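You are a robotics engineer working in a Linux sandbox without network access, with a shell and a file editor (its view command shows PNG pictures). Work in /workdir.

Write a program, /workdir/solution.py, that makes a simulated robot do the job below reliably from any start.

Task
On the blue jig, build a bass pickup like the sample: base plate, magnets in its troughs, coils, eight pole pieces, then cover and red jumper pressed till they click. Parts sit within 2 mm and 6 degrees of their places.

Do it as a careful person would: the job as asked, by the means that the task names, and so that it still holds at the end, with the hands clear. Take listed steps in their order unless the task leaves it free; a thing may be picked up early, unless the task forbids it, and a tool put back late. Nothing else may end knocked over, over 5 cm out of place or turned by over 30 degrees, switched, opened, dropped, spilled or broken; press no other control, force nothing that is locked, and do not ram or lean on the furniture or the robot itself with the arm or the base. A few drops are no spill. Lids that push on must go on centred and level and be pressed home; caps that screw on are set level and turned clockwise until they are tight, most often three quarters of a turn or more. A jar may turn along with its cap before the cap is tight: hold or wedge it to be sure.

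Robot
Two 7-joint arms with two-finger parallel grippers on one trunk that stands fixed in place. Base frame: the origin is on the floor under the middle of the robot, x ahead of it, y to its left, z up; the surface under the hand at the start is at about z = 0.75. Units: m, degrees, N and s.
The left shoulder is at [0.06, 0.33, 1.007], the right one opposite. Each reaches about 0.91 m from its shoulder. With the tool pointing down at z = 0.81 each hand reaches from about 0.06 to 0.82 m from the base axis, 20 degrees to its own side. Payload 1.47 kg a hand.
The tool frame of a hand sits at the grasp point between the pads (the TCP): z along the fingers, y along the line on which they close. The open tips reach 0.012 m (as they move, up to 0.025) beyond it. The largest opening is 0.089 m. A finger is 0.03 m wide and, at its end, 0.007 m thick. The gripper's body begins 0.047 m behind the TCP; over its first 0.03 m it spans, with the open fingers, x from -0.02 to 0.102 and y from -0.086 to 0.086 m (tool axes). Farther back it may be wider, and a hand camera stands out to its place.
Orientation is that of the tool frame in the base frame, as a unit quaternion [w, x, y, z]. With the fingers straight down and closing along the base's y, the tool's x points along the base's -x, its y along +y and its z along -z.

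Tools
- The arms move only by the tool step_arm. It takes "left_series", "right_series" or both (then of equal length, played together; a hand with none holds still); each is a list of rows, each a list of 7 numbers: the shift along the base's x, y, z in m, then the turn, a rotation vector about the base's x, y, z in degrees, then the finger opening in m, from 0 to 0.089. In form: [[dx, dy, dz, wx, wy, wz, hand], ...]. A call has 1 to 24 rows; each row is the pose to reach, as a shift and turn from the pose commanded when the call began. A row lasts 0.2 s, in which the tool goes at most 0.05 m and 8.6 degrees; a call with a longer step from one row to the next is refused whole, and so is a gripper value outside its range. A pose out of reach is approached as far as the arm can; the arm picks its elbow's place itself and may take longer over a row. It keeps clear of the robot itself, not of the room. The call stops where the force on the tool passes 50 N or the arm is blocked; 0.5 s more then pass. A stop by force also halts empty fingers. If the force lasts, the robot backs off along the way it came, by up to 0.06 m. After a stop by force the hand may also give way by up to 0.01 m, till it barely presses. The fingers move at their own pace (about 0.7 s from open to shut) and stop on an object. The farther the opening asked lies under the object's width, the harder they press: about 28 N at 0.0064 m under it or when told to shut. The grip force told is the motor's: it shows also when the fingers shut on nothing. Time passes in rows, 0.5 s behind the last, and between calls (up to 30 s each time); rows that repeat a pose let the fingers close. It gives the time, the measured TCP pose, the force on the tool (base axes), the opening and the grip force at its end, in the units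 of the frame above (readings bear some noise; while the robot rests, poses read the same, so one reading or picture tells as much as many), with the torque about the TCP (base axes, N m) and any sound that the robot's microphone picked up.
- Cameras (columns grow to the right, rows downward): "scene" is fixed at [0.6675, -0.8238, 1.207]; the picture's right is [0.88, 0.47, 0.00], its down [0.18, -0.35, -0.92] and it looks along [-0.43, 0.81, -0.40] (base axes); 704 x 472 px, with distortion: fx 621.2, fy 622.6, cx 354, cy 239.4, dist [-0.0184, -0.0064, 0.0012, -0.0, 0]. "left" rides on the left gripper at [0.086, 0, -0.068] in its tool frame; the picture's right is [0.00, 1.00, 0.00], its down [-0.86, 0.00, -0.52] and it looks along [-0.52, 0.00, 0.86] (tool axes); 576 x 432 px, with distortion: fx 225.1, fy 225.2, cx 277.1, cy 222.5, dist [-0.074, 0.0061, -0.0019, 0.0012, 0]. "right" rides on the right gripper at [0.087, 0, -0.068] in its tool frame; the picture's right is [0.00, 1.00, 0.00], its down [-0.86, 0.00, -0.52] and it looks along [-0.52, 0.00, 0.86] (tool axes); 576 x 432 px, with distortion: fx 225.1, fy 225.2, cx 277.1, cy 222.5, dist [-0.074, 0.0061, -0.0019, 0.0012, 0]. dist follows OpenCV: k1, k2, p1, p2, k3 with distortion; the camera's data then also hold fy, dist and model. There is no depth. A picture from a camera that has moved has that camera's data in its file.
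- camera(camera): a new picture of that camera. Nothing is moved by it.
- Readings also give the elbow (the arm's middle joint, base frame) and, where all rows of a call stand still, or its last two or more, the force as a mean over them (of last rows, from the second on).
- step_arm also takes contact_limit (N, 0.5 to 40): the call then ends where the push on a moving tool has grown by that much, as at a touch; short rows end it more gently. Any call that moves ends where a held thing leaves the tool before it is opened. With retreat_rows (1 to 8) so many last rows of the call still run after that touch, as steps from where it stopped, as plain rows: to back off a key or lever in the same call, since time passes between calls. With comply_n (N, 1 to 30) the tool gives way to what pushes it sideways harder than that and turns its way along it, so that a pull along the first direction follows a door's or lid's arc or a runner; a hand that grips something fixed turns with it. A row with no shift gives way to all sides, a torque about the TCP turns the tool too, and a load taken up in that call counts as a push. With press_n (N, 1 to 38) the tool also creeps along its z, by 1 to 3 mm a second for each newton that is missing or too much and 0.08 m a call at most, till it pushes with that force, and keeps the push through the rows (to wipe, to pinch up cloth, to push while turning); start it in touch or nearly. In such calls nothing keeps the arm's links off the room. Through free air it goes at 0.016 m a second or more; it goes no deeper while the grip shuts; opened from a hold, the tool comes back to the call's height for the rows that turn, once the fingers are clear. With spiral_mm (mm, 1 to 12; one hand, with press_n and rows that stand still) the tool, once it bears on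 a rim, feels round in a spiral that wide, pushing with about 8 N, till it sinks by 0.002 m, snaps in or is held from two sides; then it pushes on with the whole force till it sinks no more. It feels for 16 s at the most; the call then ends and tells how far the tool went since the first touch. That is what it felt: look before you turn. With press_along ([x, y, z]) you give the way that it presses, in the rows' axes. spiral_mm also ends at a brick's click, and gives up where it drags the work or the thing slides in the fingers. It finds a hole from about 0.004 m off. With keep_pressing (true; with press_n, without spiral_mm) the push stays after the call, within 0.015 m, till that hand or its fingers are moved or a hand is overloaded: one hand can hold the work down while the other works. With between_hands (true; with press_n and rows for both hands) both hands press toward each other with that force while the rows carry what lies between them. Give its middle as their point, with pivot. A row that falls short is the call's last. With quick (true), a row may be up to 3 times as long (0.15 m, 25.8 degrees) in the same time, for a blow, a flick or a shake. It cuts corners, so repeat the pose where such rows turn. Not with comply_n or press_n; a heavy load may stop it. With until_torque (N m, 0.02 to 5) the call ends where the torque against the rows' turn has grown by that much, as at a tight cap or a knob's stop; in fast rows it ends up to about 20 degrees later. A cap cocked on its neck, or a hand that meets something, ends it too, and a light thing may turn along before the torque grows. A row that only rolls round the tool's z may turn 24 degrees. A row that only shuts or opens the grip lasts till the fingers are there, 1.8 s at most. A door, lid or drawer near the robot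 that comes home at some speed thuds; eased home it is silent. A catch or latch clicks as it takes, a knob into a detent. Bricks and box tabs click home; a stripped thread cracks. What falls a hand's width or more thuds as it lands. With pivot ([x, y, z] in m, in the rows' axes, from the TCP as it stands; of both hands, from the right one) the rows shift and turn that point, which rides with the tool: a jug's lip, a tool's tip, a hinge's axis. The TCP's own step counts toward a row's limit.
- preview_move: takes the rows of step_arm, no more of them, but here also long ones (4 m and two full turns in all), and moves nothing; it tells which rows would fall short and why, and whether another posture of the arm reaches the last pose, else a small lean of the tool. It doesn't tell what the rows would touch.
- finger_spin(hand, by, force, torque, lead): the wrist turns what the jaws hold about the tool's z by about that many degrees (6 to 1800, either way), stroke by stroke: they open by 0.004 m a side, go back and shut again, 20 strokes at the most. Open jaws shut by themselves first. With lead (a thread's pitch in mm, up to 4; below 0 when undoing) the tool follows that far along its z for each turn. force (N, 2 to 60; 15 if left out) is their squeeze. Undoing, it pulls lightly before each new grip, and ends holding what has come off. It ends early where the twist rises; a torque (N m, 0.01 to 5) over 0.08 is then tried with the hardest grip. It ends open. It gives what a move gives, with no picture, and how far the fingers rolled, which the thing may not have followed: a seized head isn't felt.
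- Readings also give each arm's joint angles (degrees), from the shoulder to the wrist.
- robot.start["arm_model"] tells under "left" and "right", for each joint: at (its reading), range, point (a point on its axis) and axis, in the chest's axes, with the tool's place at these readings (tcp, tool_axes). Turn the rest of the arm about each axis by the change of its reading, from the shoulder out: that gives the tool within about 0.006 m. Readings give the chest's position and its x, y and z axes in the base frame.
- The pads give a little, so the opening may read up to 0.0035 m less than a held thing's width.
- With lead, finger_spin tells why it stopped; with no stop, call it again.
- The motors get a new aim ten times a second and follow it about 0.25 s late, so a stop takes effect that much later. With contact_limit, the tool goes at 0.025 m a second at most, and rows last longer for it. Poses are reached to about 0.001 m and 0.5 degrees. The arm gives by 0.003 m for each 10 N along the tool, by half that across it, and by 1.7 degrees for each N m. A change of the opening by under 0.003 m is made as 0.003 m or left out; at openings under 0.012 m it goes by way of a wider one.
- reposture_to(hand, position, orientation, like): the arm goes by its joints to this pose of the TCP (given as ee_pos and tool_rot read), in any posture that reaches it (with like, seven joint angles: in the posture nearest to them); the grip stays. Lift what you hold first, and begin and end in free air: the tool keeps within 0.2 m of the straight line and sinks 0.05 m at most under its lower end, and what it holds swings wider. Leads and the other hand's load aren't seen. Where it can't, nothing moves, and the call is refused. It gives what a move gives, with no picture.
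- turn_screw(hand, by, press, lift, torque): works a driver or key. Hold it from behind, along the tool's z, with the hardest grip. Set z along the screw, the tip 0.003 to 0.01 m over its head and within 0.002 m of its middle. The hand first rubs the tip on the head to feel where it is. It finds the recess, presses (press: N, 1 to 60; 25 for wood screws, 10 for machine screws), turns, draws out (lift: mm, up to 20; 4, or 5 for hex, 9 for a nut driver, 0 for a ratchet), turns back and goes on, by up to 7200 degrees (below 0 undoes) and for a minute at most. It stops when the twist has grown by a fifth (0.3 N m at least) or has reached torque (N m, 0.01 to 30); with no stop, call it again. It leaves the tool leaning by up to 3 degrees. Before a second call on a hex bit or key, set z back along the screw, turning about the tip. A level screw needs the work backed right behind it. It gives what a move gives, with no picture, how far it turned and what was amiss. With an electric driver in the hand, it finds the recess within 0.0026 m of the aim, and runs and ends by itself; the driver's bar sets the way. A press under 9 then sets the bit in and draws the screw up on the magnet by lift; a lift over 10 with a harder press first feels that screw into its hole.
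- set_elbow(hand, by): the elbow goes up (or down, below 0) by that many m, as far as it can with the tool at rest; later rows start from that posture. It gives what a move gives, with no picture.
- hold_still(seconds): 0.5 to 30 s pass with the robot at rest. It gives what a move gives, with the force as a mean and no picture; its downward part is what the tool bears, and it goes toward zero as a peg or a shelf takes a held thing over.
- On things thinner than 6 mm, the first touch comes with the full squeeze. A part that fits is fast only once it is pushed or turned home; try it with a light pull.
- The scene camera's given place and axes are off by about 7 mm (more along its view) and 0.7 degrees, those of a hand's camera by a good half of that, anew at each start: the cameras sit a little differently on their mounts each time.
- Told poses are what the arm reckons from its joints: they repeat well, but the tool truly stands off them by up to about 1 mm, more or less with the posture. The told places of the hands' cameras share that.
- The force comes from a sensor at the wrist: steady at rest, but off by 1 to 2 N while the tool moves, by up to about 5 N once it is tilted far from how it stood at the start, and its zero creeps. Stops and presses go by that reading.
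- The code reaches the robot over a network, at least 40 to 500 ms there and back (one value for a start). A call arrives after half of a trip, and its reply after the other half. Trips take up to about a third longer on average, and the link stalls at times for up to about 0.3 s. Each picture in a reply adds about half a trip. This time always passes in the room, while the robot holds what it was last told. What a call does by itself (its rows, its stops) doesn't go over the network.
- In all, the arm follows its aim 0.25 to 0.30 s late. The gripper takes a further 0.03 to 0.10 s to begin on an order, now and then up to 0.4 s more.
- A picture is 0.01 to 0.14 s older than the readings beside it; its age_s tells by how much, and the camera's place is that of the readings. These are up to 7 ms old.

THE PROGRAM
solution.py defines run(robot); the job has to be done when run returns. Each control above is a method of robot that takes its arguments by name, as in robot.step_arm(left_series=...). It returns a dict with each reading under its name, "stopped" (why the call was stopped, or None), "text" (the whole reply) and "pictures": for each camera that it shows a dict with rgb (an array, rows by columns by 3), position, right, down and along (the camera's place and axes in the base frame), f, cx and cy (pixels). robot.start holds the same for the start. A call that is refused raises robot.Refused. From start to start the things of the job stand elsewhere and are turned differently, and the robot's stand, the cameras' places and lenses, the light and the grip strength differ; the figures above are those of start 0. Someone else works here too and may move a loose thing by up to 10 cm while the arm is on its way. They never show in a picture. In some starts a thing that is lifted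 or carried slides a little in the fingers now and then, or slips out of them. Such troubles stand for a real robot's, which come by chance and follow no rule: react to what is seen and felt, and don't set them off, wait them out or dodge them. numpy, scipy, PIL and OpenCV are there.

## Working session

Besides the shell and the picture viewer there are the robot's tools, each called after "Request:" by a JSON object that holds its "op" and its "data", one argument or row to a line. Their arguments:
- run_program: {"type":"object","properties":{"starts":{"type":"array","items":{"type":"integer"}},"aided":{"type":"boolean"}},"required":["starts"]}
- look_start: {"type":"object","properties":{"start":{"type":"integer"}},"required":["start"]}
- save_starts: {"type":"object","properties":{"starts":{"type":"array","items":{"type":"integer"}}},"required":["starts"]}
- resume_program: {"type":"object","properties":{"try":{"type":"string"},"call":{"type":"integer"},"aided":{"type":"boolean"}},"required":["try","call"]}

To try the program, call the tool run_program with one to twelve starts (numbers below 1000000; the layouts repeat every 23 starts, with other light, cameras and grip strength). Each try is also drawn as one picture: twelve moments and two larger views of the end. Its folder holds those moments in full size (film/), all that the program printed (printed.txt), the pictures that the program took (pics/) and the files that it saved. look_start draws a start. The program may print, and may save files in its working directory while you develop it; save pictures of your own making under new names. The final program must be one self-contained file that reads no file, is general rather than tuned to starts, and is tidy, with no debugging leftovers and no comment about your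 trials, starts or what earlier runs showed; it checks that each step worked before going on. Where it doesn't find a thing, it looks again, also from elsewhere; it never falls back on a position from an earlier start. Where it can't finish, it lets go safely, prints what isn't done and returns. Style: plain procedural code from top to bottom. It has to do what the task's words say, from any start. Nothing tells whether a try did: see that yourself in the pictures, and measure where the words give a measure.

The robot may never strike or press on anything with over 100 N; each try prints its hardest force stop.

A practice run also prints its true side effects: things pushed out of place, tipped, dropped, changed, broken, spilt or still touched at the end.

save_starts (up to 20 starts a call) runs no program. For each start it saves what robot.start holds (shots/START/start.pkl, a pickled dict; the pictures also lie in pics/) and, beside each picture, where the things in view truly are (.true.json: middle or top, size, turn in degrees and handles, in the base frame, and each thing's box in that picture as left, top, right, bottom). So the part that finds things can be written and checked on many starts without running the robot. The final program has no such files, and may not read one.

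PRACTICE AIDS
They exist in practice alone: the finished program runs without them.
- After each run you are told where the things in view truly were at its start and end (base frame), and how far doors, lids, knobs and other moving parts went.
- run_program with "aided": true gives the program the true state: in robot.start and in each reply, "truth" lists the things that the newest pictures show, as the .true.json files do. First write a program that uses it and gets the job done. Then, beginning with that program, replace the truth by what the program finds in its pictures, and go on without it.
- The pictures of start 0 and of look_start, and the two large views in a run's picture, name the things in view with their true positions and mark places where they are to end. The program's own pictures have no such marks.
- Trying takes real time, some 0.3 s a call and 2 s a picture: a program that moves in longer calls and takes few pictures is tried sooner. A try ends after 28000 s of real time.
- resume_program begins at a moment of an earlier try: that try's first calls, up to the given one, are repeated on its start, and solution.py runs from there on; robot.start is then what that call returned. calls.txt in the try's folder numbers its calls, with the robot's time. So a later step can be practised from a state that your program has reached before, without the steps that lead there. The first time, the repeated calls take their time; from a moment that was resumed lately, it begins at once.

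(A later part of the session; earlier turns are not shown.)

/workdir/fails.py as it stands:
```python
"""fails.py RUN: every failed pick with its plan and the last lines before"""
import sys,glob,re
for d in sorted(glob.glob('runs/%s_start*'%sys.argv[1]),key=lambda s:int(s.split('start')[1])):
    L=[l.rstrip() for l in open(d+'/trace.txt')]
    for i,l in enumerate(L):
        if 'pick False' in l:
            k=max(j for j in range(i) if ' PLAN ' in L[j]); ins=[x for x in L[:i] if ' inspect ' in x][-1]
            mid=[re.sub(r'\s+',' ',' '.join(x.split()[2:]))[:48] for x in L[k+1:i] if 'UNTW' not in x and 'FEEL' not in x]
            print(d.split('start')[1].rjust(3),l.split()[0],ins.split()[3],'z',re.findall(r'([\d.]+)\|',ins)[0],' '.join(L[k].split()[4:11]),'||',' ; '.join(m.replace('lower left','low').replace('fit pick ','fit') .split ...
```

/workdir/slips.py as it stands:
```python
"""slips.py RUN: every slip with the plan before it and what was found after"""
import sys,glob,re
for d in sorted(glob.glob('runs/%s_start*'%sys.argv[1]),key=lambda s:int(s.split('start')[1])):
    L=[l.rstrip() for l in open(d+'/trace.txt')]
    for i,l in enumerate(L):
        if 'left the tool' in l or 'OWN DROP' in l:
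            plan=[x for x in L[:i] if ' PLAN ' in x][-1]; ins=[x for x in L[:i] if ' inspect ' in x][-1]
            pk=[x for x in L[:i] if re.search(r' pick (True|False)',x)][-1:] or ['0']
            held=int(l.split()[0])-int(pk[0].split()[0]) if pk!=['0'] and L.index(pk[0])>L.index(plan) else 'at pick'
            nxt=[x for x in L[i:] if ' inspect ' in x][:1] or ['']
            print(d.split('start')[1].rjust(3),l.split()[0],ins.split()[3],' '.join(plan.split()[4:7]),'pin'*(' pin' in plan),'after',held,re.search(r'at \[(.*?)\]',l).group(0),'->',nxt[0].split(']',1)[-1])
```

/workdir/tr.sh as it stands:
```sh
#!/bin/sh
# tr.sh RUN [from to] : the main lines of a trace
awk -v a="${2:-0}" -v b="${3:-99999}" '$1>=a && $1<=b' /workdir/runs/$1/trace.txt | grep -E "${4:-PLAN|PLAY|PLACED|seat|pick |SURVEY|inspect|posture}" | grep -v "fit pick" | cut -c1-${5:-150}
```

Request:
{"op": "run_program", "data": {
  "starts": [132,133,134,135,136,137,138,139,140,141,142,143],
  "aided": true
}}

```text
start 132: the program ran to its end; ended at 1147 s after 626 calls; force stops 0; side effects: none; picture: runs/030_start132/film.png
truly, at the start (base frame, m): base plate middle [0.862, 0.191, 0.763], turned -122.0 degrees; magnet bar middle [0.719, 0.084, 0.764], turned -145.0 degrees; wound coil middle [0.791, 0.278, 0.756], turned -116.0 degrees; magnet bar middle [0.689, 0.122, 0.764], turned -140.0 degrees; wound coil middle [0.808, 0.167, 0.756], turned -102.0 degrees; pole piece middle [0.556, -0.071, 0.759], turned -13.0 degrees; pole piece middle [0.712, -0.268, 0.759], turned -41.0 degrees; pole piece middle [0.619, 0.008, 0.759], turned 81.0 degrees; pole piece middle [0.541, 0.045, 0.759], turned -129.0 degrees; pole piece middle [0.613, 0.088, 0.759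], turned 78.0 degrees; pole piece middle [0.35, -0.173, 0.759], turned -21.0 degrees; pole piece middle [0.336, -0.22, 0.759], turned 33.0 degrees; pole piece middle [0.433, -0.054, 0.759], turned -173.0 degrees; pickup cover middle [0.556, -0.217, 0.759], turned -120.0 degrees; red jumper middle [0.586, -0.017, 0.756], turned 141.0 degrees; pole rack middle [0.446, -0.134, 0.754], turned -135.0 degrees
truly, at the end (base frame, m): base plate middle [0.651, -0.077, 0.772], turned -135.0 degrees; wound coil middle [0.658, -0.084, 0.779], turned -135.0 degrees; wound coil middle [0.643, -0.069, 0.779], turned 45.0 degrees; pole piece middle [0.652, -0.091, 0.782], turned 123.0 degrees; pole piece middle [0.665, -0.077, 0.782], turned 103.0 degrees; pole piece middle [0.664, -0.049, 0.782], turned -146.0 degrees; pole piece middle [0.65, -0.062, 0.782], turned -26.0 degrees; pole piece middle [0.637, -0.076, 0.782], turned -102.0 degrees; pole piece middle [0.679, -0.064, 0.782], turned 120.0 degrees; pole piece middle [0.623, -0.089, 0.782], turned 166.0 degrees; pole piece middle [0.638, -0.104, 0.782], turned -57.0 degrees; pickup cover middle [0.651, -0.077, 0.78], turned -135.0 degrees; red jumper middle [0.619, -0.126, 0.779], turned 178.0 degrees; mounted sample middle [0.438, -0.311, 0.767], turned -135.0 degrees; microfibre cloth middle [0.626, -0.416, 0.753], its own corners [[0.61, -0.242, 0.753], [0.456, -0.424, 0.754], [0.64, -0.582, 0.753], [0.793, -0.399, 0.753]], 100% lying open
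The pickup is built.
real 1151 cpu 89 views 155

start 133: the program ran to its end; ended at 1407 s after 658 calls; force stops 0; side effects: none; picture: runs/030_start133/film.png
truly, at the start (base frame, m): base plate middle [0.636, 0.31, 0.756], turned 112.0 degrees; magnet bar middle [0.601, 0.021, 0.764], turned -105.0 degrees; wound coil middle [0.672, 0.17, 0.756], turned 165.0 degrees; magnet bar middle [0.554, 0.031, 0.764], turned -100.0 degrees; wound coil middle [0.55, 0.144, 0.756], turned 98.0 degrees; pole piece middle [0.795, -0.066, 0.759], turned -172.0 degrees; pole piece middle [0.592, -0.122, 0.759], turned -131.0 degrees; pole piece middle [0.535, -0.119, 0.759], turned -42.0 degrees; pole piece middle [0.745, -0.276, 0.759], turned -17.0 degrees; pole piece middle [0.578, -0.228, 0.759], turned -83.0 degrees; pole piece middle [0.524, -0.487, 0.759], turned -45.0 degrees; pole piece middle [0.497, -0.424, 0.759], turned 3.0 degrees; pole piece middle [0.736, -0.138, 0.759], turned 131.0 degrees; pickup cover middle [0.673, -0.321, 0.759], turned -80.0 degrees; red jumper middle [0.563, -0.46, 0.756], turned -53.0 degrees; pole rack middle [0.56, -0.33, 0.754], turned -90.0 degrees
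truly, at the end (base frame, m): base plate middle [0.666, -0.144, 0.772], turned -90.0 degrees; wound coil middle [0.655, -0.144, 0.779], turned -90.0 degrees; pole piece middle [0.677, -0.172, 0.782], turned -135.0 degrees; pickup cover middle [0.666, -0.144, 0.78], turned 90.0 degrees; red jumper middle [0.679, -0.201, 0.779], turned -150.0 degrees; pole rack middle [0.56, -0.33, 0.754], turned -90.0 degrees; mounted sample middle [0.68, -0.46, 0.767], turned -90.0 degrees
The pickup is built.
real 1327 cpu 89 views 167

start 134: the program ran to its end; ended at 1189 s after 604 calls; force stops 0; side effects: none; picture: runs/030_start134/film.png
truly, at the start (base frame, m): base plate middle [0.506, 0.045, 0.756], turned 46.0 degrees; magnet bar middle [0.712, 0.117, 0.764], turned -135.0 degrees; wound coil middle [0.895, 0.238, 0.756], turned 163.0 degrees; magnet bar middle [0.676, 0.149, 0.764], turned -130.0 degrees; wound coil middle [0.753, 0.247, 0.756], turned -179.0 degrees; pole piece middle [0.56, -0.003, 0.759], turned -149.0 degrees; pole piece middle [0.661, 0.08, 0.759], turned -117.0 degrees; pole piece middle [0.508, -0.026, 0.759], turned 147.0 degrees; pole piece middle [0.596, 0.09, 0.759], turned 109.0 degrees; pole piece middle [0.275, -0.146, 0.759], turned -128.0 degrees; pole piece middle [0.637, -0.215, 0.759], turned 104.0 degrees; pole piece middle [0.707, -0.184, 0.759], turned 44.0 degrees; pole piece middle [0.352, -0.071, 0.759], turned -51.0 degrees; pickup cover middle [0.496, -0.172, 0.759], turned -71.0 degrees; red jumper middle [0.567, -0.146, 0.756], turned 102.0 degrees; mounted sample middle [0.403, -0.276, 0.767], turned -135.0 degrees
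truly, at the end (base frame, m): base plate middle [0.616, -0.042, 0.772], turned -135.0 degrees; wound coil middle [0.624, -0.05, 0.779], turned 46.0 degrees; wound coil middle [0.609, -0.034, 0.779], turned 46.0 degrees; pole piece middle [0.629, -0.014, 0.782], turned -78.0 degrees; pole piece middle [0.589, -0.055, 0.782], turned 101.0 degrees; pole piece middle [0.618, -0.057, 0.782], turned -100.0 degrees; pole piece middle [0.602, -0.041, 0.782], turned -32.0 degrees; pole piece middle [0.615, -0.027, 0.782], turned -11.0 degrees; pole piece middle [0.644, -0.029, 0.782], turned -101.0 degrees; pole piece middle [0.631, -0.043, 0.782], turned -169.0 degrees; pole piece middle [0.604, -0.07, 0.782], turned 77.0 degrees; pickup cover middle [0.616, -0.042, 0.78], turned 46.0 degrees; red jumper middle [0.585, -0.092, 0.779], turned -152.0 degrees; mounted sample middle [0.403, -0.276, 0.767], turned -135.0 degrees; microfibre cloth middle [0.591, -0.381, 0.753], its own corners [[0.575, -0.206, 0.753], [0.421, -0.389, 0.754], [0.604, -0.546, 0.753], [0.758, -0.364, 0.753]], 100% lying open
The pickup is built.
real 1219 cpu 81 views 148

start 135: the program ran to its end; ended at 1444 s after 648 calls; force stops 0; side effects: none; picture: runs/030_start135/film.png
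truly, at the start (base frame, m): base plate middle [0.578, 0.312, 0.756], turned -37.0 degrees; magnet bar middle [0.579, 0.03, 0.764], turned -90.0 degrees; wound coil middle [0.7, 0.286, 0.756], turned -63.0 degrees; magnet bar middle [0.531, 0.027, 0.764], turned -85.0 degrees; wound coil middle [0.637, 0.137, 0.756], turned 153.0 degrees; pole piece middle [0.493, -0.354, 0.759], turned -44.0 degrees; pole piece middle [0.596, -0.223, 0.759], turned -62.0 degrees; pole piece middle [0.756, -0.252, 0.759], turned -109.0 degrees; pole piece middle [0.551, -0.232, 0.759], turned 116.0 degrees; pole piece middle [0.71, -0.326, 0.759], turned 12.0 degrees; pole piece middle [0.57, -0.164, 0.759], turned 66.0 degrees; pole piece middle [0.624, -0.317, 0.759], turned -121.0 degrees; pole piece middle [0.509, -0.223, 0.759], turned 53.0 degrees; pickup cover middle [0.544, -0.085, 0.759], turned 162.0 degrees; red jumper middle [0.721, 0.064, 0.756], turned 3.0 degrees; pole rack middle [0.56, -0.33, 0.754], turned -90.0 degrees
truly, at the end (base frame, m): base plate middle [0.666, -0.146, 0.772], turned -90.0 degrees; pickup cover middle [0.666, -0.146, 0.78], turned 90.0 degrees; red jumper middle [0.679, -0.203, 0.779], turned -133.0 degrees; pole rack middle [0.56, -0.33, 0.754], turned -90.0 degrees; mounted sample middle [0.68, -0.46, 0.767], turned -90.0 degrees
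The pickup is built.
real 1434 cpu 95 views 158

start 136: the program ran to its end; ended at 1584 s after 858 calls; force stops 0; side effects: none; picture: runs/030_start136/film.png
truly, at the start (base frame, m): base plate middle [0.7, 0.365, 0.763], turned -127.0 degrees; magnet bar middle [0.656, 0.061, 0.764], turned -90.0 degrees; wound coil middle [0.776, 0.372, 0.756], turned -55.0 degrees; magnet bar middle [0.608, 0.059, 0.764], turned -85.0 degrees; wound coil middle [0.607, 0.237, 0.756], turned -24.0 degrees; pole piece middle [0.792, -0.009, 0.759], turned 41.0 degrees; pole piece middle [0.708, -0.203, 0.759], turned 103.0 degrees; pole piece middle [0.788, -0.059, 0.759], turned 100.0 degrees; pole piece middle [0.59, -0.07, 0.759], turned -75.0 degrees; pole piece middle [0.55, -0.254, 0.759], turned -56.0 degrees; pole piece middle [0.6, -0.418, 0.759], turned 45.0 degrees; pole piece middle [0.598, -0.37, 0.759], turned 122.0 degrees; pole piece middle [0.624, -0.045, 0.759], turned 108.0 degrees; pickup cover middle [0.741, -0.275, 0.759], turned -163.0 degrees; red jumper middle [0.567, -0.182, 0.756], turned 164.0 degrees; pole rack middle [0.61, -0.28, 0.754], turned -90.0 degrees
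truly, at the end (base frame, m): base plate middle [0.716, -0.095, 0.772], turned -90.0 degrees; wound coil middle [0.706, -0.095, 0.779], turned -90.0 degrees; wound coil middle [0.727, -0.095, 0.779], turned 90.0 degrees; pole piece middle [0.727, -0.123, 0.782], turned -147.0 degrees; pole piece middle [0.727, -0.104, 0.782], turned -56.0 degrees; pole piece middle [0.727, -0.066, 0.782], turned 107.0 degrees; pole piece middle [0.705, -0.085, 0.782], turned -169.0 degrees; pole piece middle [0.705, -0.066, 0.782], turned -146.0 degrees; pole piece middle [0.727, -0.085, 0.782], turned -101.0 degrees; pole piece middle [0.705, -0.104, 0.782], turned -34.0 degrees; pole piece middle [0.705, -0.123, 0.782], turned 12.0 degrees; pickup cover middle [0.716, -0.095, 0.78], turned -90.0 degrees; red jumper middle [0.729, -0.152, 0.779], turned 19.0 degrees; pole rack middle [0.61, -0.28, 0.754], turned -90.0 degrees
The pickup is built.
real 1772 cpu 149 views 205

start 137: the program ran to its end; ended at 1026 s after 573 calls; force stops 0; side effects: none; picture: runs/030_start137/film.png
truly, at the start (base frame, m): base plate middle [0.928, 0.269, 0.756], turned 67.0 degrees; magnet bar middle [0.716, 0.179, 0.764], turned -134.0 degrees; wound coil middle [0.88, 0.166, 0.756], turned -147.0 degrees; magnet bar middle [0.68, 0.21, 0.764], turned -129.0 degrees; wound coil middle [0.794, 0.221, 0.756], turned -40.0 degrees; pole piece middle [0.572, 0.046, 0.759], turned -11.0 degrees; pole piece middle [0.539, -0.017, 0.759], turned 56.0 degrees; pole piece middle [0.671, -0.088, 0.759], turned -125.0 degrees; pole piece middle [0.331, -0.216, 0.759], turned -160.0 degrees; pole piece middle [0.67, -0.18, 0.759], turned -18.0 degrees; pole piece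 middle [0.518, 0.025, 0.759], turned 13.0 degrees; pole piece middle [0.722, -0.044, 0.759], turned 48.0 degrees; pole piece middle [0.507, -0.029, 0.759], turned 88.0 degrees; pickup cover middle [0.546, -0.133, 0.759], turned -138.0 degrees; red jumper middle [0.602, 0.155, 0.756], turned 115.0 degrees; mounted sample middle [0.438, -0.24, 0.767], turned -135.0 degrees
truly, at the end (base frame, m): base plate middle [0.651, -0.008, 0.772], turned -135.0 degrees; pole piece middle [0.652, -0.022, 0.782], turned -146.0 degrees; pole piece middle [0.665, -0.009, 0.782], turned 169.0 degrees; pole piece middle [0.623, -0.021, 0.782], turned 14.0 degrees; pole piece middle [0.65, 0.007, 0.782], turned -164.0 degrees; pole piece middle [0.679, 0.005, 0.782], turned 124.0 degrees; pole piece middle [0.636, -0.007, 0.782], turned -126.0 degrees; pole piece middle [0.639, -0.036, 0.782], turned 125.0 degrees; pole piece middle [0.663, 0.02, 0.782], turned 125.0 degrees; pickup cover middle [0.651, -0.008, 0.78], turned -135.0 degrees; red jumper middle [0.62, -0.057, 0.779], turned -44.0 degrees; mounted sample middle [0.438, -0.24, 0.767], turned -135.0 degrees; microfibre cloth middle [0.626, -0.345, 0.753], its own corners [[0.61, -0.171, 0.753], [0.456, -0.354, 0.754], [0.64, -0.511, 0.753], [0.793, -0.328, 0.753]], 100% lying open
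The pickup is built.
real 1084 cpu 75 views 140

start 138: the program ran to its end; ended at 1359 s after 637 calls; force stops 0; side effects: none; picture: runs/030_start138/film.png
truly, at the start (base frame, m): base plate middle [0.387, 0.413, 0.756], turned 81.0 degrees; magnet bar middle [0.432, 0.135, 0.764], turned -92.0 degrees; wound coil middle [0.527, 0.298, 0.756], turned -78.0 degrees; magnet bar middle [0.384, 0.134, 0.764], turned -87.0 degrees; wound coil middle [0.425, 0.241, 0.756], turned -176.0 degrees; pole piece middle [0.305, -0.096, 0.759], turned 104.0 degrees; pole piece middle [0.361, -0.374, 0.759], turned -117.0 degrees; pole piece middle [0.391, 0.06, 0.759], turned -154.0 degrees; pole piece middle [0.652, -0.154, 0.759], turned -129.0 degrees; pole piece middle [0.39, -0.129, 0.759], turned 106.0 degrees; pole piece middle [0.539, -0.091, 0.759], turned 91.0 degrees; pole piece middle [0.356, 0.063, 0.759], turned -21.0 degrees; pole piece middle [0.543, -0.037, 0.759], turned 125.0 degrees; pickup cover middle [0.46, -0.204, 0.759], turned -112.0 degrees; red jumper middle [0.312, 0.076, 0.756], turned 75.0 degrees; pole rack middle [0.36, -0.23, 0.754], turned -90.0 degrees
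truly, at the end (base frame, m): base plate middle [0.465, -0.046, 0.772], turned -90.0 degrees; pole piece middle [0.454, -0.055, 0.782], turned -101.0 degrees; pole piece middle [0.476, -0.017, 0.782], turned 101.0 degrees; pole piece middle [0.454, -0.036, 0.782], turned 121.0 degrees; pole piece middle [0.476, -0.074, 0.782], turned 60.0 degrees; pole piece middle [0.476, -0.036, 0.782], turned -79.0 degrees; pole piece middle [0.454, -0.074, 0.782], turned -83.0 degrees; pole piece middle [0.454, -0.017, 0.782], turned -109.0 degrees; pole piece middle [0.476, -0.055, 0.782], turned -57.0 degrees; pickup cover middle [0.465, -0.046, 0.78], turned -91.0 degrees; red jumper middle [0.478, -0.103, 0.779], turned -2.0 degrees; mounted sample middle [0.48, -0.36, 0.767], turned -90.0 degrees; guitar pick middle [0.618, 0.505, 0.752], turned -110.0 degrees; pick tray middle [0.62, 0.47, 0.759], turned -90.0 degrees; guitar pick middle [0.618, 0.471, 0.753], turned -85.0 degrees; pole rack middle [0.36, -0.23, 0.754], turned -90.0 degrees
The pickup is built.
real 1312 cpu 71 views 158

start 139: the program ran to its end; ended at 1161 s after 569 calls; force stops 0; side effects: none; picture: runs/030_start139/film.png
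truly, at the start (base frame, m): base plate middle [0.815, 0.139, 0.768], turned 130.0 degrees; magnet bar middle [0.717, 0.111, 0.764], turned -135.0 degrees; wound coil middle [0.816, 0.161, 0.756], turned -138.0 degrees; magnet bar middle [0.681, 0.143, 0.764], turned -130.0 degrees; wound coil middle [0.74, 0.26, 0.756], turned -17.0 degrees; pole piece middle [0.754, -0.033, 0.759], turned -177.0 degrees; pole piece middle [0.567, -0.194, 0.759], turned 175.0 degrees; pole piece middle [0.62, 0.117, 0.759], turned -68.0 degrees; pole piece middle [0.329, -0.225, 0.759], turned 107.0 degrees; pole piece middle [0.33, -0.095, 0.759], turned 147.0 degrees; pole piece middle [0.638, -0.117, 0.759], turned 21.0 degrees; pole piece middle [0.337, -0.146, 0.759], turned 63.0 degrees; pole piece middle [0.256, -0.167, 0.759], turned 56.0 degrees; pickup cover middle [0.5, -0.164, 0.759], turned -119.0 degrees; red jumper middle [0.509, 0.037, 0.756], turned 55.0 degrees; mounted sample middle [0.403, -0.276, 0.767], turned -135.0 degrees
truly, at the end (base frame, m): base plate middle [0.616, -0.042, 0.772], turned -135.0 degrees; pole piece middle [0.628, -0.014, 0.782], turned -168.0 degrees; pole piece middle [0.618, -0.056, 0.782], turned -77.0 degrees; pole piece middle [0.602, -0.041, 0.782], turned 157.0 degrees; pole piece middle [0.644, -0.029, 0.782], turned -123.0 degrees; pole piece middle [0.604, -0.07, 0.782], turned -99.0 degrees; pole piece middle [0.615, -0.027, 0.782], turned 152.0 degrees; pole piece middle [0.631, -0.043, 0.782], turned 57.0 degrees; pole piece middle [0.588, -0.055, 0.782], turned -78.0 degrees; pickup cover middle [0.616, -0.042, 0.78], turned -134.0 degrees; red jumper middle [0.585, -0.092, 0.779], turned -74.0 degrees; mounted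 sample middle [0.403, -0.276, 0.767], turned -135.0 degrees; microfibre cloth middle [0.591, -0.381, 0.753], its own corners [[0.575, -0.206, 0.753], [0.421, -0.389, 0.754], [0.604, -0.546, 0.753], [0.758, -0.364, 0.753]], 100% lying open
The pickup is built.
real 1109 cpu 77 views 144

start 140: the program ran to its end; ended at 1165 s after 641 calls; force stops 0; side effects: none; picture: runs/030_start140/film.png
truly, at the start (base frame, m): base plate middle [0.549, 0.79, 0.756], turned -81.0 degrees; magnet bar middle [0.479, 0.636, 0.764], turned -92.0 degrees; wound coil middle [0.424, 0.737, 0.756], turned 122.0 degrees; magnet bar middle [0.431, 0.635, 0.764], turned -87.0 degrees; wound coil middle [0.558, 0.894, 0.756], turned 1.0 degrees; pole piece middle [0.586, 0.342, 0.759], turned -61.0 degrees; pole piece middle [0.434, 0.46, 0.759], turned -162.0 degrees; pole piece middle [0.515, 0.57, 0.759], turned -1.0 degrees; pole piece middle [0.449, 0.374, 0.759], turned 114.0 degrees; pole piece middle [0.395, 0.096, 0.759], turned -75.0 degrees; pole piece middle [0.416, 0.562, 0.759], turned -156.0 degrees; pole piece middle [0.514, 0.333, 0.759], turned 39.0 degrees; pole piece middle [0.354, 0.153, 0.759], turned -113.0 degrees; pickup cover middle [0.384, 0.409, 0.759], turned 93.0 degrees; red jumper middle [0.455, 0.569, 0.756], turned 37.0 degrees; blue jig middle [0.515, 0.455, 0.762], turned -90.0 degrees
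truly, at the end (base frame, m): base plate middle [0.516, 0.456, 0.772], turned -90.0 degrees; pole piece middle [0.505, 0.447, 0.782], turned -146.0 degrees; pole piece middle [0.505, 0.428, 0.782], turned 105.0 degrees; pole piece middle [0.527, 0.428, 0.782], turned -91.0 degrees; pole piece middle [0.527, 0.485, 0.782], turned 29.0 degrees; pole piece middle [0.527, 0.446, 0.782], turned -168.0 degrees; pole piece middle [0.505, 0.485, 0.782], turned 119.0 degrees; pole piece middle [0.527, 0.465, 0.782], turned -58.0 degrees; pole piece middle [0.505, 0.466, 0.782], turned 141.0 degrees; pickup cover middle [0.516, 0.456, 0.78], turned -90.0 degrees; red jumper middle [0.529, 0.399, 0.779], turned -91.0 degrees; parts rest middle [0.489, 0.637, 0.756], turned -89.0 degrees; blue jig middle [0.515, 0.455, 0.762], turned -90.0 degrees; pole rack middle [0.41, 0.27, 0.754], turned -90.0 degrees; marker pen middle [0.635, 0.44, 0.759], turned -99.0 degrees; cross screwdriver middle [0.645, 0.72, 0.765], turned -97.0 degrees
The pickup is built.
real 1185 cpu 76 views 150

start 141: the program ran to its end; ended at 1198 s after 613 calls; force stops 0; side effects: none; picture: runs/030_start141/film.png
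truly, at the start (base frame, m): base plate middle [0.844, 0.199, 0.766], turned 170.0 degrees; magnet bar middle [0.726, 0.115, 0.764], turned -135.0 degrees; wound coil middle [0.612, 0.064, 0.756], turned 177.0 degrees; magnet bar middle [0.691, 0.147, 0.764], turned -130.0 degrees; wound coil middle [0.829, 0.162, 0.756], turned -161.0 degrees; pole piece middle [0.696, 0.039, 0.759], turned 86.0 degrees; pole piece middle [0.631, -0.004, 0.759], turned 131.0 degrees; pole piece middle [0.448, -0.042, 0.759], turned 21.0 degrees; pole piece middle [0.33, -0.245, 0.759], turned 168.0 degrees; pole piece middle [0.588, -0.02, 0.759], turned 76.0 degrees; pole piece middle [0.577, -0.049, 0.759], turned -16.0 degrees; pole piece middle [0.526, -0.062, 0.759], turned -43.0 degrees; pole piece middle [0.691, -0.138, 0.759], turned 0.0 degrees; pickup cover middle [0.542, -0.209, 0.759], turned -110.0 degrees; red jumper middle [0.639, -0.221, 0.756], turned 151.0 degrees; pole rack middle [0.445, -0.134, 0.754], turned -135.0 degrees
truly, at the end (base frame, m): base plate middle [0.65, -0.077, 0.772], turned -135.0 degrees; wound coil middle [0.658, -0.085, 0.779], turned -135.0 degrees; wound coil middle [0.642, -0.069, 0.779], turned 45.0 degrees; pole piece middle [0.678, -0.065, 0.782], turned 120.0 degrees; pole piece middle [0.637, -0.105, 0.782], turned -105.0 degrees; pole piece middle [0.662, -0.049, 0.782], turned 146.0 degrees; pole piece middle [0.622, -0.089, 0.782], turned -56.0 degrees; pole piece middle [0.635, -0.076, 0.782], turned -146.0 degrees; pole piece middle [0.651, -0.091, 0.782], turned 124.0 degrees; pole piece middle [0.664, -0.078, 0.782], turned 98.0 degrees; pole piece middle [0.649, -0.063, 0.782], turned 146.0 degrees; pickup cover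 middle [0.65, -0.077, 0.78], turned -135.0 degrees; red jumper middle [0.619, -0.127, 0.779], turned -135.0 degrees; mounted sample middle [0.438, -0.311, 0.767], turned -135.0 degrees; microfibre cloth middle [0.626, -0.416, 0.753], its own corners [[0.61, -0.242, 0.753], [0.456, -0.424, 0.754], [0.64, -0.582, 0.753], [0.793, -0.399, 0.753]], 100% lying open
The pickup is built.
real 1180 cpu 86 views 160

start 142: the program ran to its end; ended at 1331 s after 724 calls; force stops 0; side effects: none; picture: runs/030_start142/film.png
truly, at the start (base frame, m): base plate middle [0.839, 0.385, 0.764], turned -75.0 degrees; magnet bar middle [0.734, 0.267, 0.764], turned -146.0 degrees; wound coil middle [0.911, 0.255, 0.756], turned 25.0 degrees; magnet bar middle [0.705, 0.305, 0.764], turned -141.0 degrees; wound coil middle [0.835, 0.313, 0.756], turned -141.0 degrees; pole piece middle [0.595, 0.097, 0.759], turned 45.0 degrees; pole piece middle [0.476, -0.06, 0.759], turned -82.0 degrees; pole piece middle [0.603, 0.155, 0.759], turned -128.0 degrees; pole piece middle [0.661, 0.172, 0.759], turned 127.0 degrees; pole piece middle [0.554, 0.16, 0.759], turned 78.0 degrees; pole piece middle [0.554, 0.088, 0.759], turned -91.0 degrees; pole piece middle [0.54, 0.198, 0.759], turned -120.0 degrees; pole piece middle [0.529, 0.0, 0.759], turned 103.0 degrees; pickup cover middle [0.552, -0.073, 0.759], turned -153.0 degrees; red jumper middle [0.516, 0.17, 0.756], turned -56.0 degrees; mounted sample middle [0.438, -0.17, 0.767], turned -135.0 degrees
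truly, at the end (base frame, m): base plate middle [0.652, 0.064, 0.772], turned -135.0 degrees; pole piece middle [0.653, 0.049, 0.782], turned -135.0 degrees; pole piece middle [0.651, 0.079, 0.782], turned 146.0 degrees; pole piece middle [0.624, 0.052, 0.782], turned 101.0 degrees; pole piece middle [0.68, 0.076, 0.782], turned -12.0 degrees; pole piece middle [0.664, 0.092, 0.782], turned -56.0 degrees; pole piece middle [0.666, 0.063, 0.782], turned 132.0 degrees; pole piece middle [0.638, 0.065, 0.782], turned 170.0 degrees; pole piece middle [0.64, 0.036, 0.782], turned -79.0 degrees; pickup cover middle [0.652, 0.064, 0.78], turned 45.0 degrees; red jumper middle [0.62, 0.014, 0.779], turned 118.0 degrees; mounted sample middle [0.438, -0.17, 0.767], turned -135.0 degrees
The pickup is built.
real 1384 cpu 95 views 177

start 143: the program ran to its end; ended at 1167 s after 642 calls; force stops 0; side effects: none; picture: runs/030_start143/film.png
truly, at the start (base frame, m): base plate middle [0.814, 0.35, 0.767], turned -16.0 degrees; magnet bar middle [0.722, 0.217, 0.764], turned -140.0 degrees; wound coil middle [0.881, 0.238, 0.756], turned 86.0 degrees; magnet bar middle [0.69, 0.252, 0.764], turned -135.0 degrees; wound coil middle [0.84, 0.342, 0.756], turned -128.0 degrees; pole piece middle [0.393, 0.012, 0.755], turned -134.0 degrees; pole piece middle [0.563, 0.076, 0.759], turned 59.0 degrees; pole piece middle [0.489, 0.14, 0.759], turned 163.0 degrees; pole piece middle [0.37, -0.114, 0.759], turned 92.0 degrees; pole piece middle [0.635, 0.221, 0.759], turned 19.0 degrees; pole piece middle [0.602, 0.108, 0.759], turned -6.0 degrees; pole piece middle [0.323, -0.073, 0.759], turned 37.0 degrees; pole piece middle [0.479, 0.095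, 0.759], turned 159.0 degrees; pickup cover middle [0.561, -0.069, 0.759], turned -125.0 degrees; red jumper middle [0.564, 0.141, 0.756], turned -27.0 degrees; pole rack middle [0.449, -0.012, 0.754], turned -138.0 degrees
truly, at the end (base frame, m): base plate middle [0.65, 0.063, 0.772], turned -136.0 degrees; pole piece middle [0.637, 0.035, 0.782], turned 11.0 degrees; pole piece middle [0.651, 0.049, 0.782], turned -79.0 degrees; pole piece middle [0.663, 0.091, 0.782], turned 78.0 degrees; pole piece middle [0.664, 0.062, 0.782], turned -41.0 degrees; pole piece middle [0.636, 0.065, 0.782], turned -125.0 degrees; pole piece middle [0.649, 0.078, 0.782], turned -102.0 degrees; pole piece middle [0.622, 0.051, 0.782], turned 156.0 degrees; pole piece middle [0.678, 0.075, 0.782], turned 27.0 degrees; pickup cover middle [0.65, 0.063, 0.78], turned 45.0 degrees; red jumper middle [0.619, 0.014, 0.779], turned 136.0 degrees; mounted sample middle [0.438, -0.17, 0.767], turned -135.0 degrees
The pickup is built.
real 1176 cpu 101 views 161
```

```bash
cd /workdir && cp solution.py keep_030_dev.py && cp -r src src_030 && ls runs/030_start135 runs/030_start135/film && python3 slips.py 030 | tail -20 && python3 fails.py 030 | tail -20
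```

```text
runs/030_start135:
calls.txt
film
film.png
log.pkl
pics
printed.txt
solution.py
trace.txt

runs/030_start135/film:
00_0s.png
01_61s.png
02_103s.png
03_170s.png
04_240s.png
05_369s.png
06_514s.png
07_746s.png
08_877s.png
09_1082s.png
10_1270s.png
11_1444s.png
134 166 base direct tilt 0  after 2 at [519.8  35.2 820.4] ->  PLATE [510.0 43.0 749.8|-0.0 -0.0 37.6]
134 484 coil direct tilt 0  after 7 at [607. -34. 823.] ->  COIL [573.0 10.5 751.2|0.0 0.0 41.0]
136 1145 cover direct tilt 0  after 89 at [718.5 -97.8 804.6] ->  EMPTY_COVER [620.3 -141.2 749.2|-0.0 -0.0 90.1]
136 1254 cover direct tilt 0  after 92 at [717.2 -95.5 821.4] ->  EMPTY_COVER [620.1 -129.1 749.2|-0.0 -0.0 90.1]
136 1360 cover direct tilt 0  after 90 at [717.4 -94.6 804.8] ->  EMPTY_COVER [620.3 -128.8 749.5|-0.0 -0.0 90.0]
141 417 coil direct tilt 0  after 2 at [620.8  32.6 822.7] ->  COIL [617.6 34.1 750.7|-0.0 -0.0 154.6]
134 761 pole z 762.0 tip tilt 55 skew 0 clash 0.0 || fit22 [0.0 0.0 0.0|-0.0 0.0 -0.0] 0.00 ||  gap 18.0 F [ 3.4  0.8 -0.1]
135 280 base z 749.3 direct tilt 0 skew 0 clash 0.0 || fit174 [0.0 0.0 0.0|0.0 0.0 0.0] 0.00 ||  gap 58.4 F [ 0.6 -0.4  0. ]
138 952 pole z 750.0 direct tilt 0 skew -75 clash 0.0 || fit16 [0.0 0.0 0.0|0.0 -0.0 0.0] 0.00 ||  gap 18.5 F [ 0.2 -0.2  0.2]
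140 318 magnet z 750.6 direct tilt 0 skew 0 clash 0.0 || fit180 [0.0 0.0 0.0|-0.0 0.0 0.0] 0.00 ||  gap 19.2 F [ 0.1 -0.3  0.4]
143 623 pole z 749.9 direct tilt 0 skew 0 clash 0.0 || fit16 [0.0 0.0 0.0|-0.0 -0.0 0.0] 0.00 ||  gap 18.0 F [ 0.1  0.7 -0.6]
```

View /workdir/runs/030_start135/film.png

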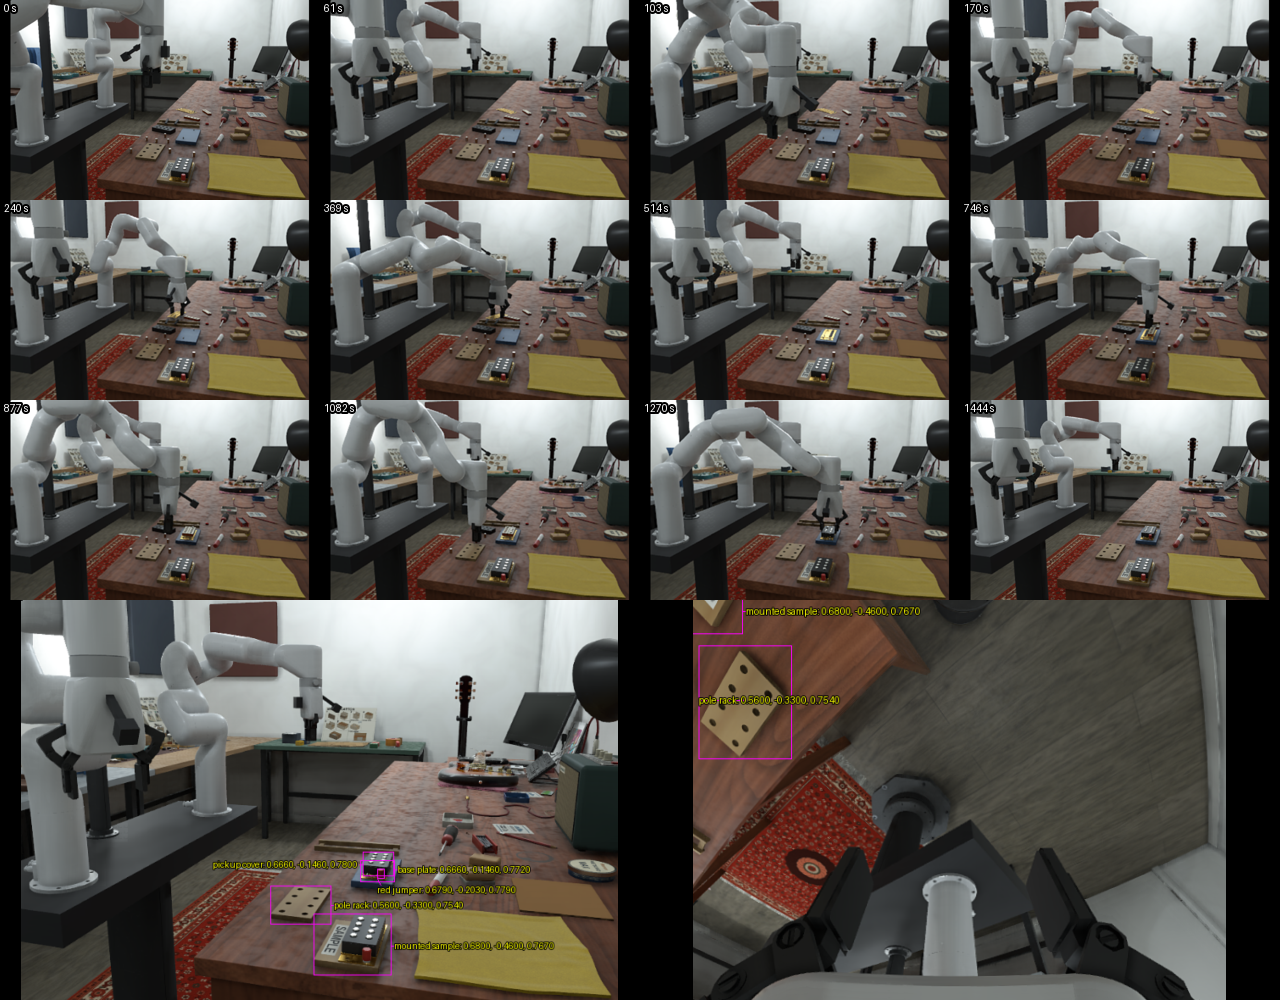

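```bash
cd /workdir && ./tr.sh 030_start136 1020 1480 "." 150 | grep -v "refine" | head -120
```

```text
1021 v144   fit line_up 16 [-1.3 0.1 0.1|-0.0 -0.0 0.0] 0.58
1021 v144   fit line_up 16 [-0.4 -0.1 0.1|0.0 -0.0 0.0] 0.25
1021 v144   fit sight_jig 504 [-0.9 0.0 0.1|-0.0 0.0 -0.0] 1.00
1021 v144   fit sight_jig 126 [0.0 0.3 0.0|-0.0 0.0 0.1] 0.67
1021 v144   goal z 806.58 [-0.9 -0.4 -0.1|0.0 0.0 -0.1]
1022 v144   settle [0.2 -0.3 -0.1|-0.1 -0.0 0.0]
1023 v144   lower left 10.10 touch z 819.30 F [-1.1 -1.4 -0.1]
1028 v144   wiggle 0.0016 z 810.70 [-0.5 0.5 11.4|-0.1 -0.2 -0.1]
1030 v144 seat True
1032 v145   sighted pole piece secure [ 29. -10.] True
1032 v145 PLACED pole piece [0.0 0.0 0.0|0.0 0.0 0.0]
1032 v145 SNAP 13 call 562
1038 v147   fit sight_jig 504 [0.1 -0.2 -0.1|0.0 -0.0 -0.0] 0.96
1038 v147   fit sight_jig 504 [-0.2 -0.2 0.0|0.0 -0.0 -0.1] 0.96
1038 v147   sighted pole piece fit_all [-29.  12.] True
1038 v147   sighted pole piece fit_all [-10.  12.] True
1038 v147   sighted pole piece fit_all [ 9. 12.] True
1038 v147   sighted pole piece fit_all [28. 12.] True
1038 v147   sighted pole piece fit_all [-28. -11.] True
1038 v147   sighted pole piece fit_all [ -9. -11.] True
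1038 v147   sighted pole piece fit_all [ 10. -11.] True
1038 v147   sighted pole piece fit_all [ 29. -10.] True
1041 v149   fit sight_jig 504 [-0.2 -0.2 0.0|0.0 -0.0 -0.1] 0.96
1041 v149   fit sight_jig 504 [-0.2 -0.5 0.1|0.0 0.0 -0.0] 0.97
1041 v149   fit sighted 174 [-0.6 1.5 0.6|-0.2 0.1 0.3] 0.80
1041 v149   sighted coil build [ 0. 11.] True
1041 v149   fit sighted 174 [-0.3 2.1 0.6|0.9 0.2 0.1] 0.79
1041 v149   sighted coil build [  0. -12.] True
1046 v151 inspect cover [ 742. -275.  750.] EMPTY_COVER [742.0 -274.9 750.0|-0.0 -0.0 16.7]
1046 v151 PLAN right direct tilt 0 skew 0  clash 3.0 
1053 v152   lower left -0.30  z 778.30 F [-1.  -1.2 -0.7]
1056 v152 pick True [0.7 -0.0 0.2|0.0 -0.1 0.0] gap 48.5 F [-0.8 -1.4 -1. ]
1060 v153   fit line_up 324 [1.0 0.9 0.7|-0.0 1.1 0.3] 0.45
1060 v153   fit line_up 324 [0.7 0.9 0.0|-0.0 0.0 0.2] 0.39
1060 v153   fit sight_jig 504 [-0.4 -0.1 0.0|0.0 0.0 0.0] 1.00
1060 v153   goal z 798.97 [-0.4 0.1 -0.0|0.0 0.0 -0.0]
1064 v153   settle [-0.8 0.5 0.1|0.4 -0.2 0.0]
1065 v153   lower left 17.53 touch z 814.50 F [-0.7 -1.1 -0.1]
1070 v153   wiggle 0.0016 z 813.90 [0.2 -0.8 3.8|0.0 0.1 0.0]
1072 v154   fit line_up 324 [-0.8 1.0 1.1|-0.1 -1.0 0.5] 0.59
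1072 v154   fit line_up 324 [-1.6 0.6 -0.1|-0.0 0.0 0.1] 0.66
1072 v154   fit sight_jig 504 [-0.5 -0.1 0.1|0.0 -0.0 -0.0] 1.00
1072 v154   goal z 799.12 [1.1 0.7 -0.1|0.0 0.0 0.1]
1075 v154   settle [0.2 0.6 0.2|0.2 -0.0 -0.2]
1076 v154   lower left 17.38 touch z 814.50 F [-0.5 -1.3 -0.4]
1082 v154   wiggle 0.0024 z 813.40 [0.2 0.1 4.2|-0.4 -0.2 0.0]
1083 v155   fit line_up 324 [-1.5 0.7 -0.5|-0.1 0.3 0.2] 0.61
1083 v155   fit line_up 324 [-1.2 0.7 -0.1|-0.0 -0.0 0.2] 0.60
1083 v155   fit sight_jig 504 [-0.6 -0.0 -0.1|0.0 0.0 0.0] 1.00
1083 v155   goal z 798.98 [0.6 0.7 -0.0|0.0 -0.0 0.1]
1085 v155   settle [0.3 -0.3 -0.3|0.3 -0.1 -0.2]
1086 v155   lower left 17.12 touch z 814.10 F [-0.4 -1.4 -0.3]
1092 v155   wiggle 0.0034 z 813.10 [0.8 0.2 4.3|-0.3 0.0 -0.2]
1093 v155 seat False
1104 v155   lower left 2.84 touch z 778.60 F [-0.8 -1.3 -0.2]
1114 v157   fit sight_jig 504 [-0.2 -0.5 -0.1|0.0 -0.0 -0.0] 0.97
1114 v157   fit sight_jig 504 [-0.2 -0.3 -0.0|-0.0 -0.0 -0.1] 0.96
1114 v157   fit sighted 324 [-0.9 2.0 0.3|-0.5 1.6 0.1] 0.47
1114 v157   sighted cover check_for_fallen [-0.  1.] True
1125 v159   fit sight_jig 504 [-0.0 -0.6 -0.1|0.0 -0.0 -0.0] 0.97
1125 v159   fit sight_jig 504 [-0.5 -0.4 -0.0|0.0 -0.0 -0.1] 0.96
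1125 v159   fit sighted 324 [-0.8 2.1 0.7|-0.5 1.5 0.2] 0.47
1125 v159   sighted cover secure [-0.  1.] True
1130 v159   lower left 1.18  z 804.60 F [-0.1 -0.7  1.1]
1138 v159   PLAY right {'press_n': 26, 'press_along': [0, 0, -1]} None at [720.7 -95.  801.3] F [-9.3 -4.3 28.4] 
1140 v159   PLAY right {'press_n': 32, 'press_along': [0, 0, -1]} None at [720.8 -94.8 803.3] F [-11.3  -5.2  31.9] 
1143 v159   PLAY right {'press_n': 37, 'press_along': [0, 0, -1]} None at [721.1 -94.9 801.8] F [-12.   -4.8  35.7] 
1145 v159   PLAY right {'press_n': 2, 'press_along': [0, 0, -1]} stopped in row 7 (right hand): the held thing left the tool; the commanded pose is no
1146 v159 PLACED cover None
1151 v161 inspect cover [717. -95. 771.] EMPTY_COVER [620.3 -141.2 749.2|-0.0 -0.0 90.1]
1151 v161 PLAN right direct tilt 0 skew 0  clash 0.0 
1160 v162   lower left 0.20  z 778.30 F [-0.7 -1.2 -0.4]
1162 v162 pick True [-1.0 -0.0 -0.3|-0.0 0.3 0.0] gap 48.5 F [-0.5 -1.1 -0.9]
1170 v163   fit line_up 324 [0.8 0.7 0.0|-0.0 -0.4 -0.1] 0.73
1170 v163   fit line_up 324 [0.6 0.6 -0.1|-0.0 -0.1 -0.1] 0.75
1170 v163   fit sight_jig 504 [-0.3 -0.1 -0.2|0.0 0.0 0.0] 1.00
1170 v163   goal z 799.39 [-0.9 0.7 0.1|0.0 -0.1 -0.1]
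1173 v163   settle [-0.1 0.4 0.1|0.1 0.2 0.2]
1174 v163   lower left 16.91 touch z 814.30 F [-0.4 -1.4 -0.4]
1179 v163   wiggle 0.0016 z 813.80 [0.0 -0.0 4.0|0.1 0.0 0.1]
1181 v164   fit line_up 324 [0.2 0.8 0.0|-0.1 0.0 0.1] 0.62
1181 v164   fit line_up 324 [0.2 0.8 -0.0|-0.0 0.0 0.2] 0.63
1181 v164   fit sight_jig 504 [-0.4 0.1 -0.1|0.0 0.0 0.0] 1.00
1181 v164   goal z 799.41 [-0.6 0.6 0.1|0.0 0.0 0.2]
1183 v164   lower left 16.29 touch z 813.70 F [-0.2 -0.9 -0.3]
1189 v164   wiggle 0.0024 z 814.00 [-0.0 -1.3 3.9|0.3 -0.0 -0.0]
1190 v165   fit line_up 324 [0.5 0.7 0.8|-0.1 -0.3 -0.1] 0.76
1190 v165   fit line_up 324 [0.1 0.5 0.2|-0.0 0.1 -0.1] 0.71
1190 v165   fit sight_jig 504 [-0.6 -0.0 -0.1|0.0 0.0 -0.1] 1.00
1190 v165   goal z 799.12 [-0.7 0.5 0.3|0.0 0.1 0.0]
1191 v165   settle [-0.0 -0.4 -0.3|-0.3 -0.1 0.1]
1193 v165   lower left 16.68 touch z 813.80 F [-0.3 -1.3  0.2]
1198 v165   wiggle 0.0034 z 813.10 [0.9 0.7 4.5|0.1 -0.1 0.1]
1200 v165 seat False
1211 v165   lower left 2.94 touch z 778.70 F [-0.5 -1.3  0.1]
1221 v167   fit sight_jig 504 [-0.2 -0.2 0.0|0.0 -0.0 -0.1] 0.96
1221 v167   fit sight_jig 504 [-0.3 -0.4 -0.1|0.0 0.0 -0.1] 0.98
1221 v167   fit sighted 324 [-0.9 2.0 -0.0|-0.4 0.9 0.2] 0.48
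1221 v167   sighted cover check_for_fallen [-0.  1.] True
1232 v169   fit sight_jig 504 [-0.3 -0.3 -0.1|0.0 0.0 -0.0] 0.98
1232 v169   fit sight_jig 504 [-0.3 -0.3 -0.1|0.0 0.0 -0.1] 0.96
1232 v169   fit sighted 324 [-0.6 2.0 -0.0|-0.5 0.8 0.2] 0.48
1232 v169   sighted cover secure [-0.  1.] True
1237 v169   lower left 1.18  z 804.60 F [-0.3 -0.9  1. ]
1245 v169   PLAY right {'press_n': 26, 'press_along': [0, 0, -1]} None at [721.1 -95.  803.5] F [-3.8 -4.5 24.6] 
1248 v169   PLAY right {'press_n': 32, 'press_along': [0, 0, -1]} None at [721.3 -94.9 803.2] F [-10.5  -5.1  31.7] 
1251 v169   PLAY right {'press_n': 37, 'press_along': [0, 0, -1]} None at [721.6 -94.6 801.4] F [-12.8  -5.3  37.1] 
1254 v169   PLAY right  stopped in row 3 (right hand): the held thing left the tool; the commanded pose is now the at [717.2 -95.5 821.4] F [-0.6 -1.1
1254 v169 PLACED cover None
1259 v171 inspect cover [717. -95. 771.] EMPTY_COVER [620.1 -129.1 749.2|-0.0 -0.0 90.1]
1259 v171 PLAN right direct tilt 0 skew 0  clash 0.0 
1268 v172   lower left 0.29  z 778.30 F [-0.6 -1.3 -0.8]
1270 v172 pick True [-0.1 -0.0 -0.4|-0.0 -0.0 0.0] gap 48.5 F [-0.6 -1.2 -0.8]
1278 v173   fit line_up 324 [0.6 0.8 0.5|-0.1 -0.1 -0.1] 0.55
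1278 v173   fit line_up 324 [0.3 0.6 0.2|-0.0 0.0 0.1] 0.52
1278 v173   fit sight_jig 504 [-0.4 -0.1 -0.1|0.0 0.0 0.0] 1.00
1278 v173   goal z 799.35 [-0.7 0.7 0.2|0.0 0.0 0.0]
1281 v173   settle [0.1 1.2 -0.3|-0.1 0.2 -0.2]
1282 v173   lower left 16.65 touch z 814.00 F [-0.8 -1.  -0.2]
1288 v173   wiggle 0.0016 z 812.10 [0.2 1.6 5.4|-0.1 -0.1 0.1]
```

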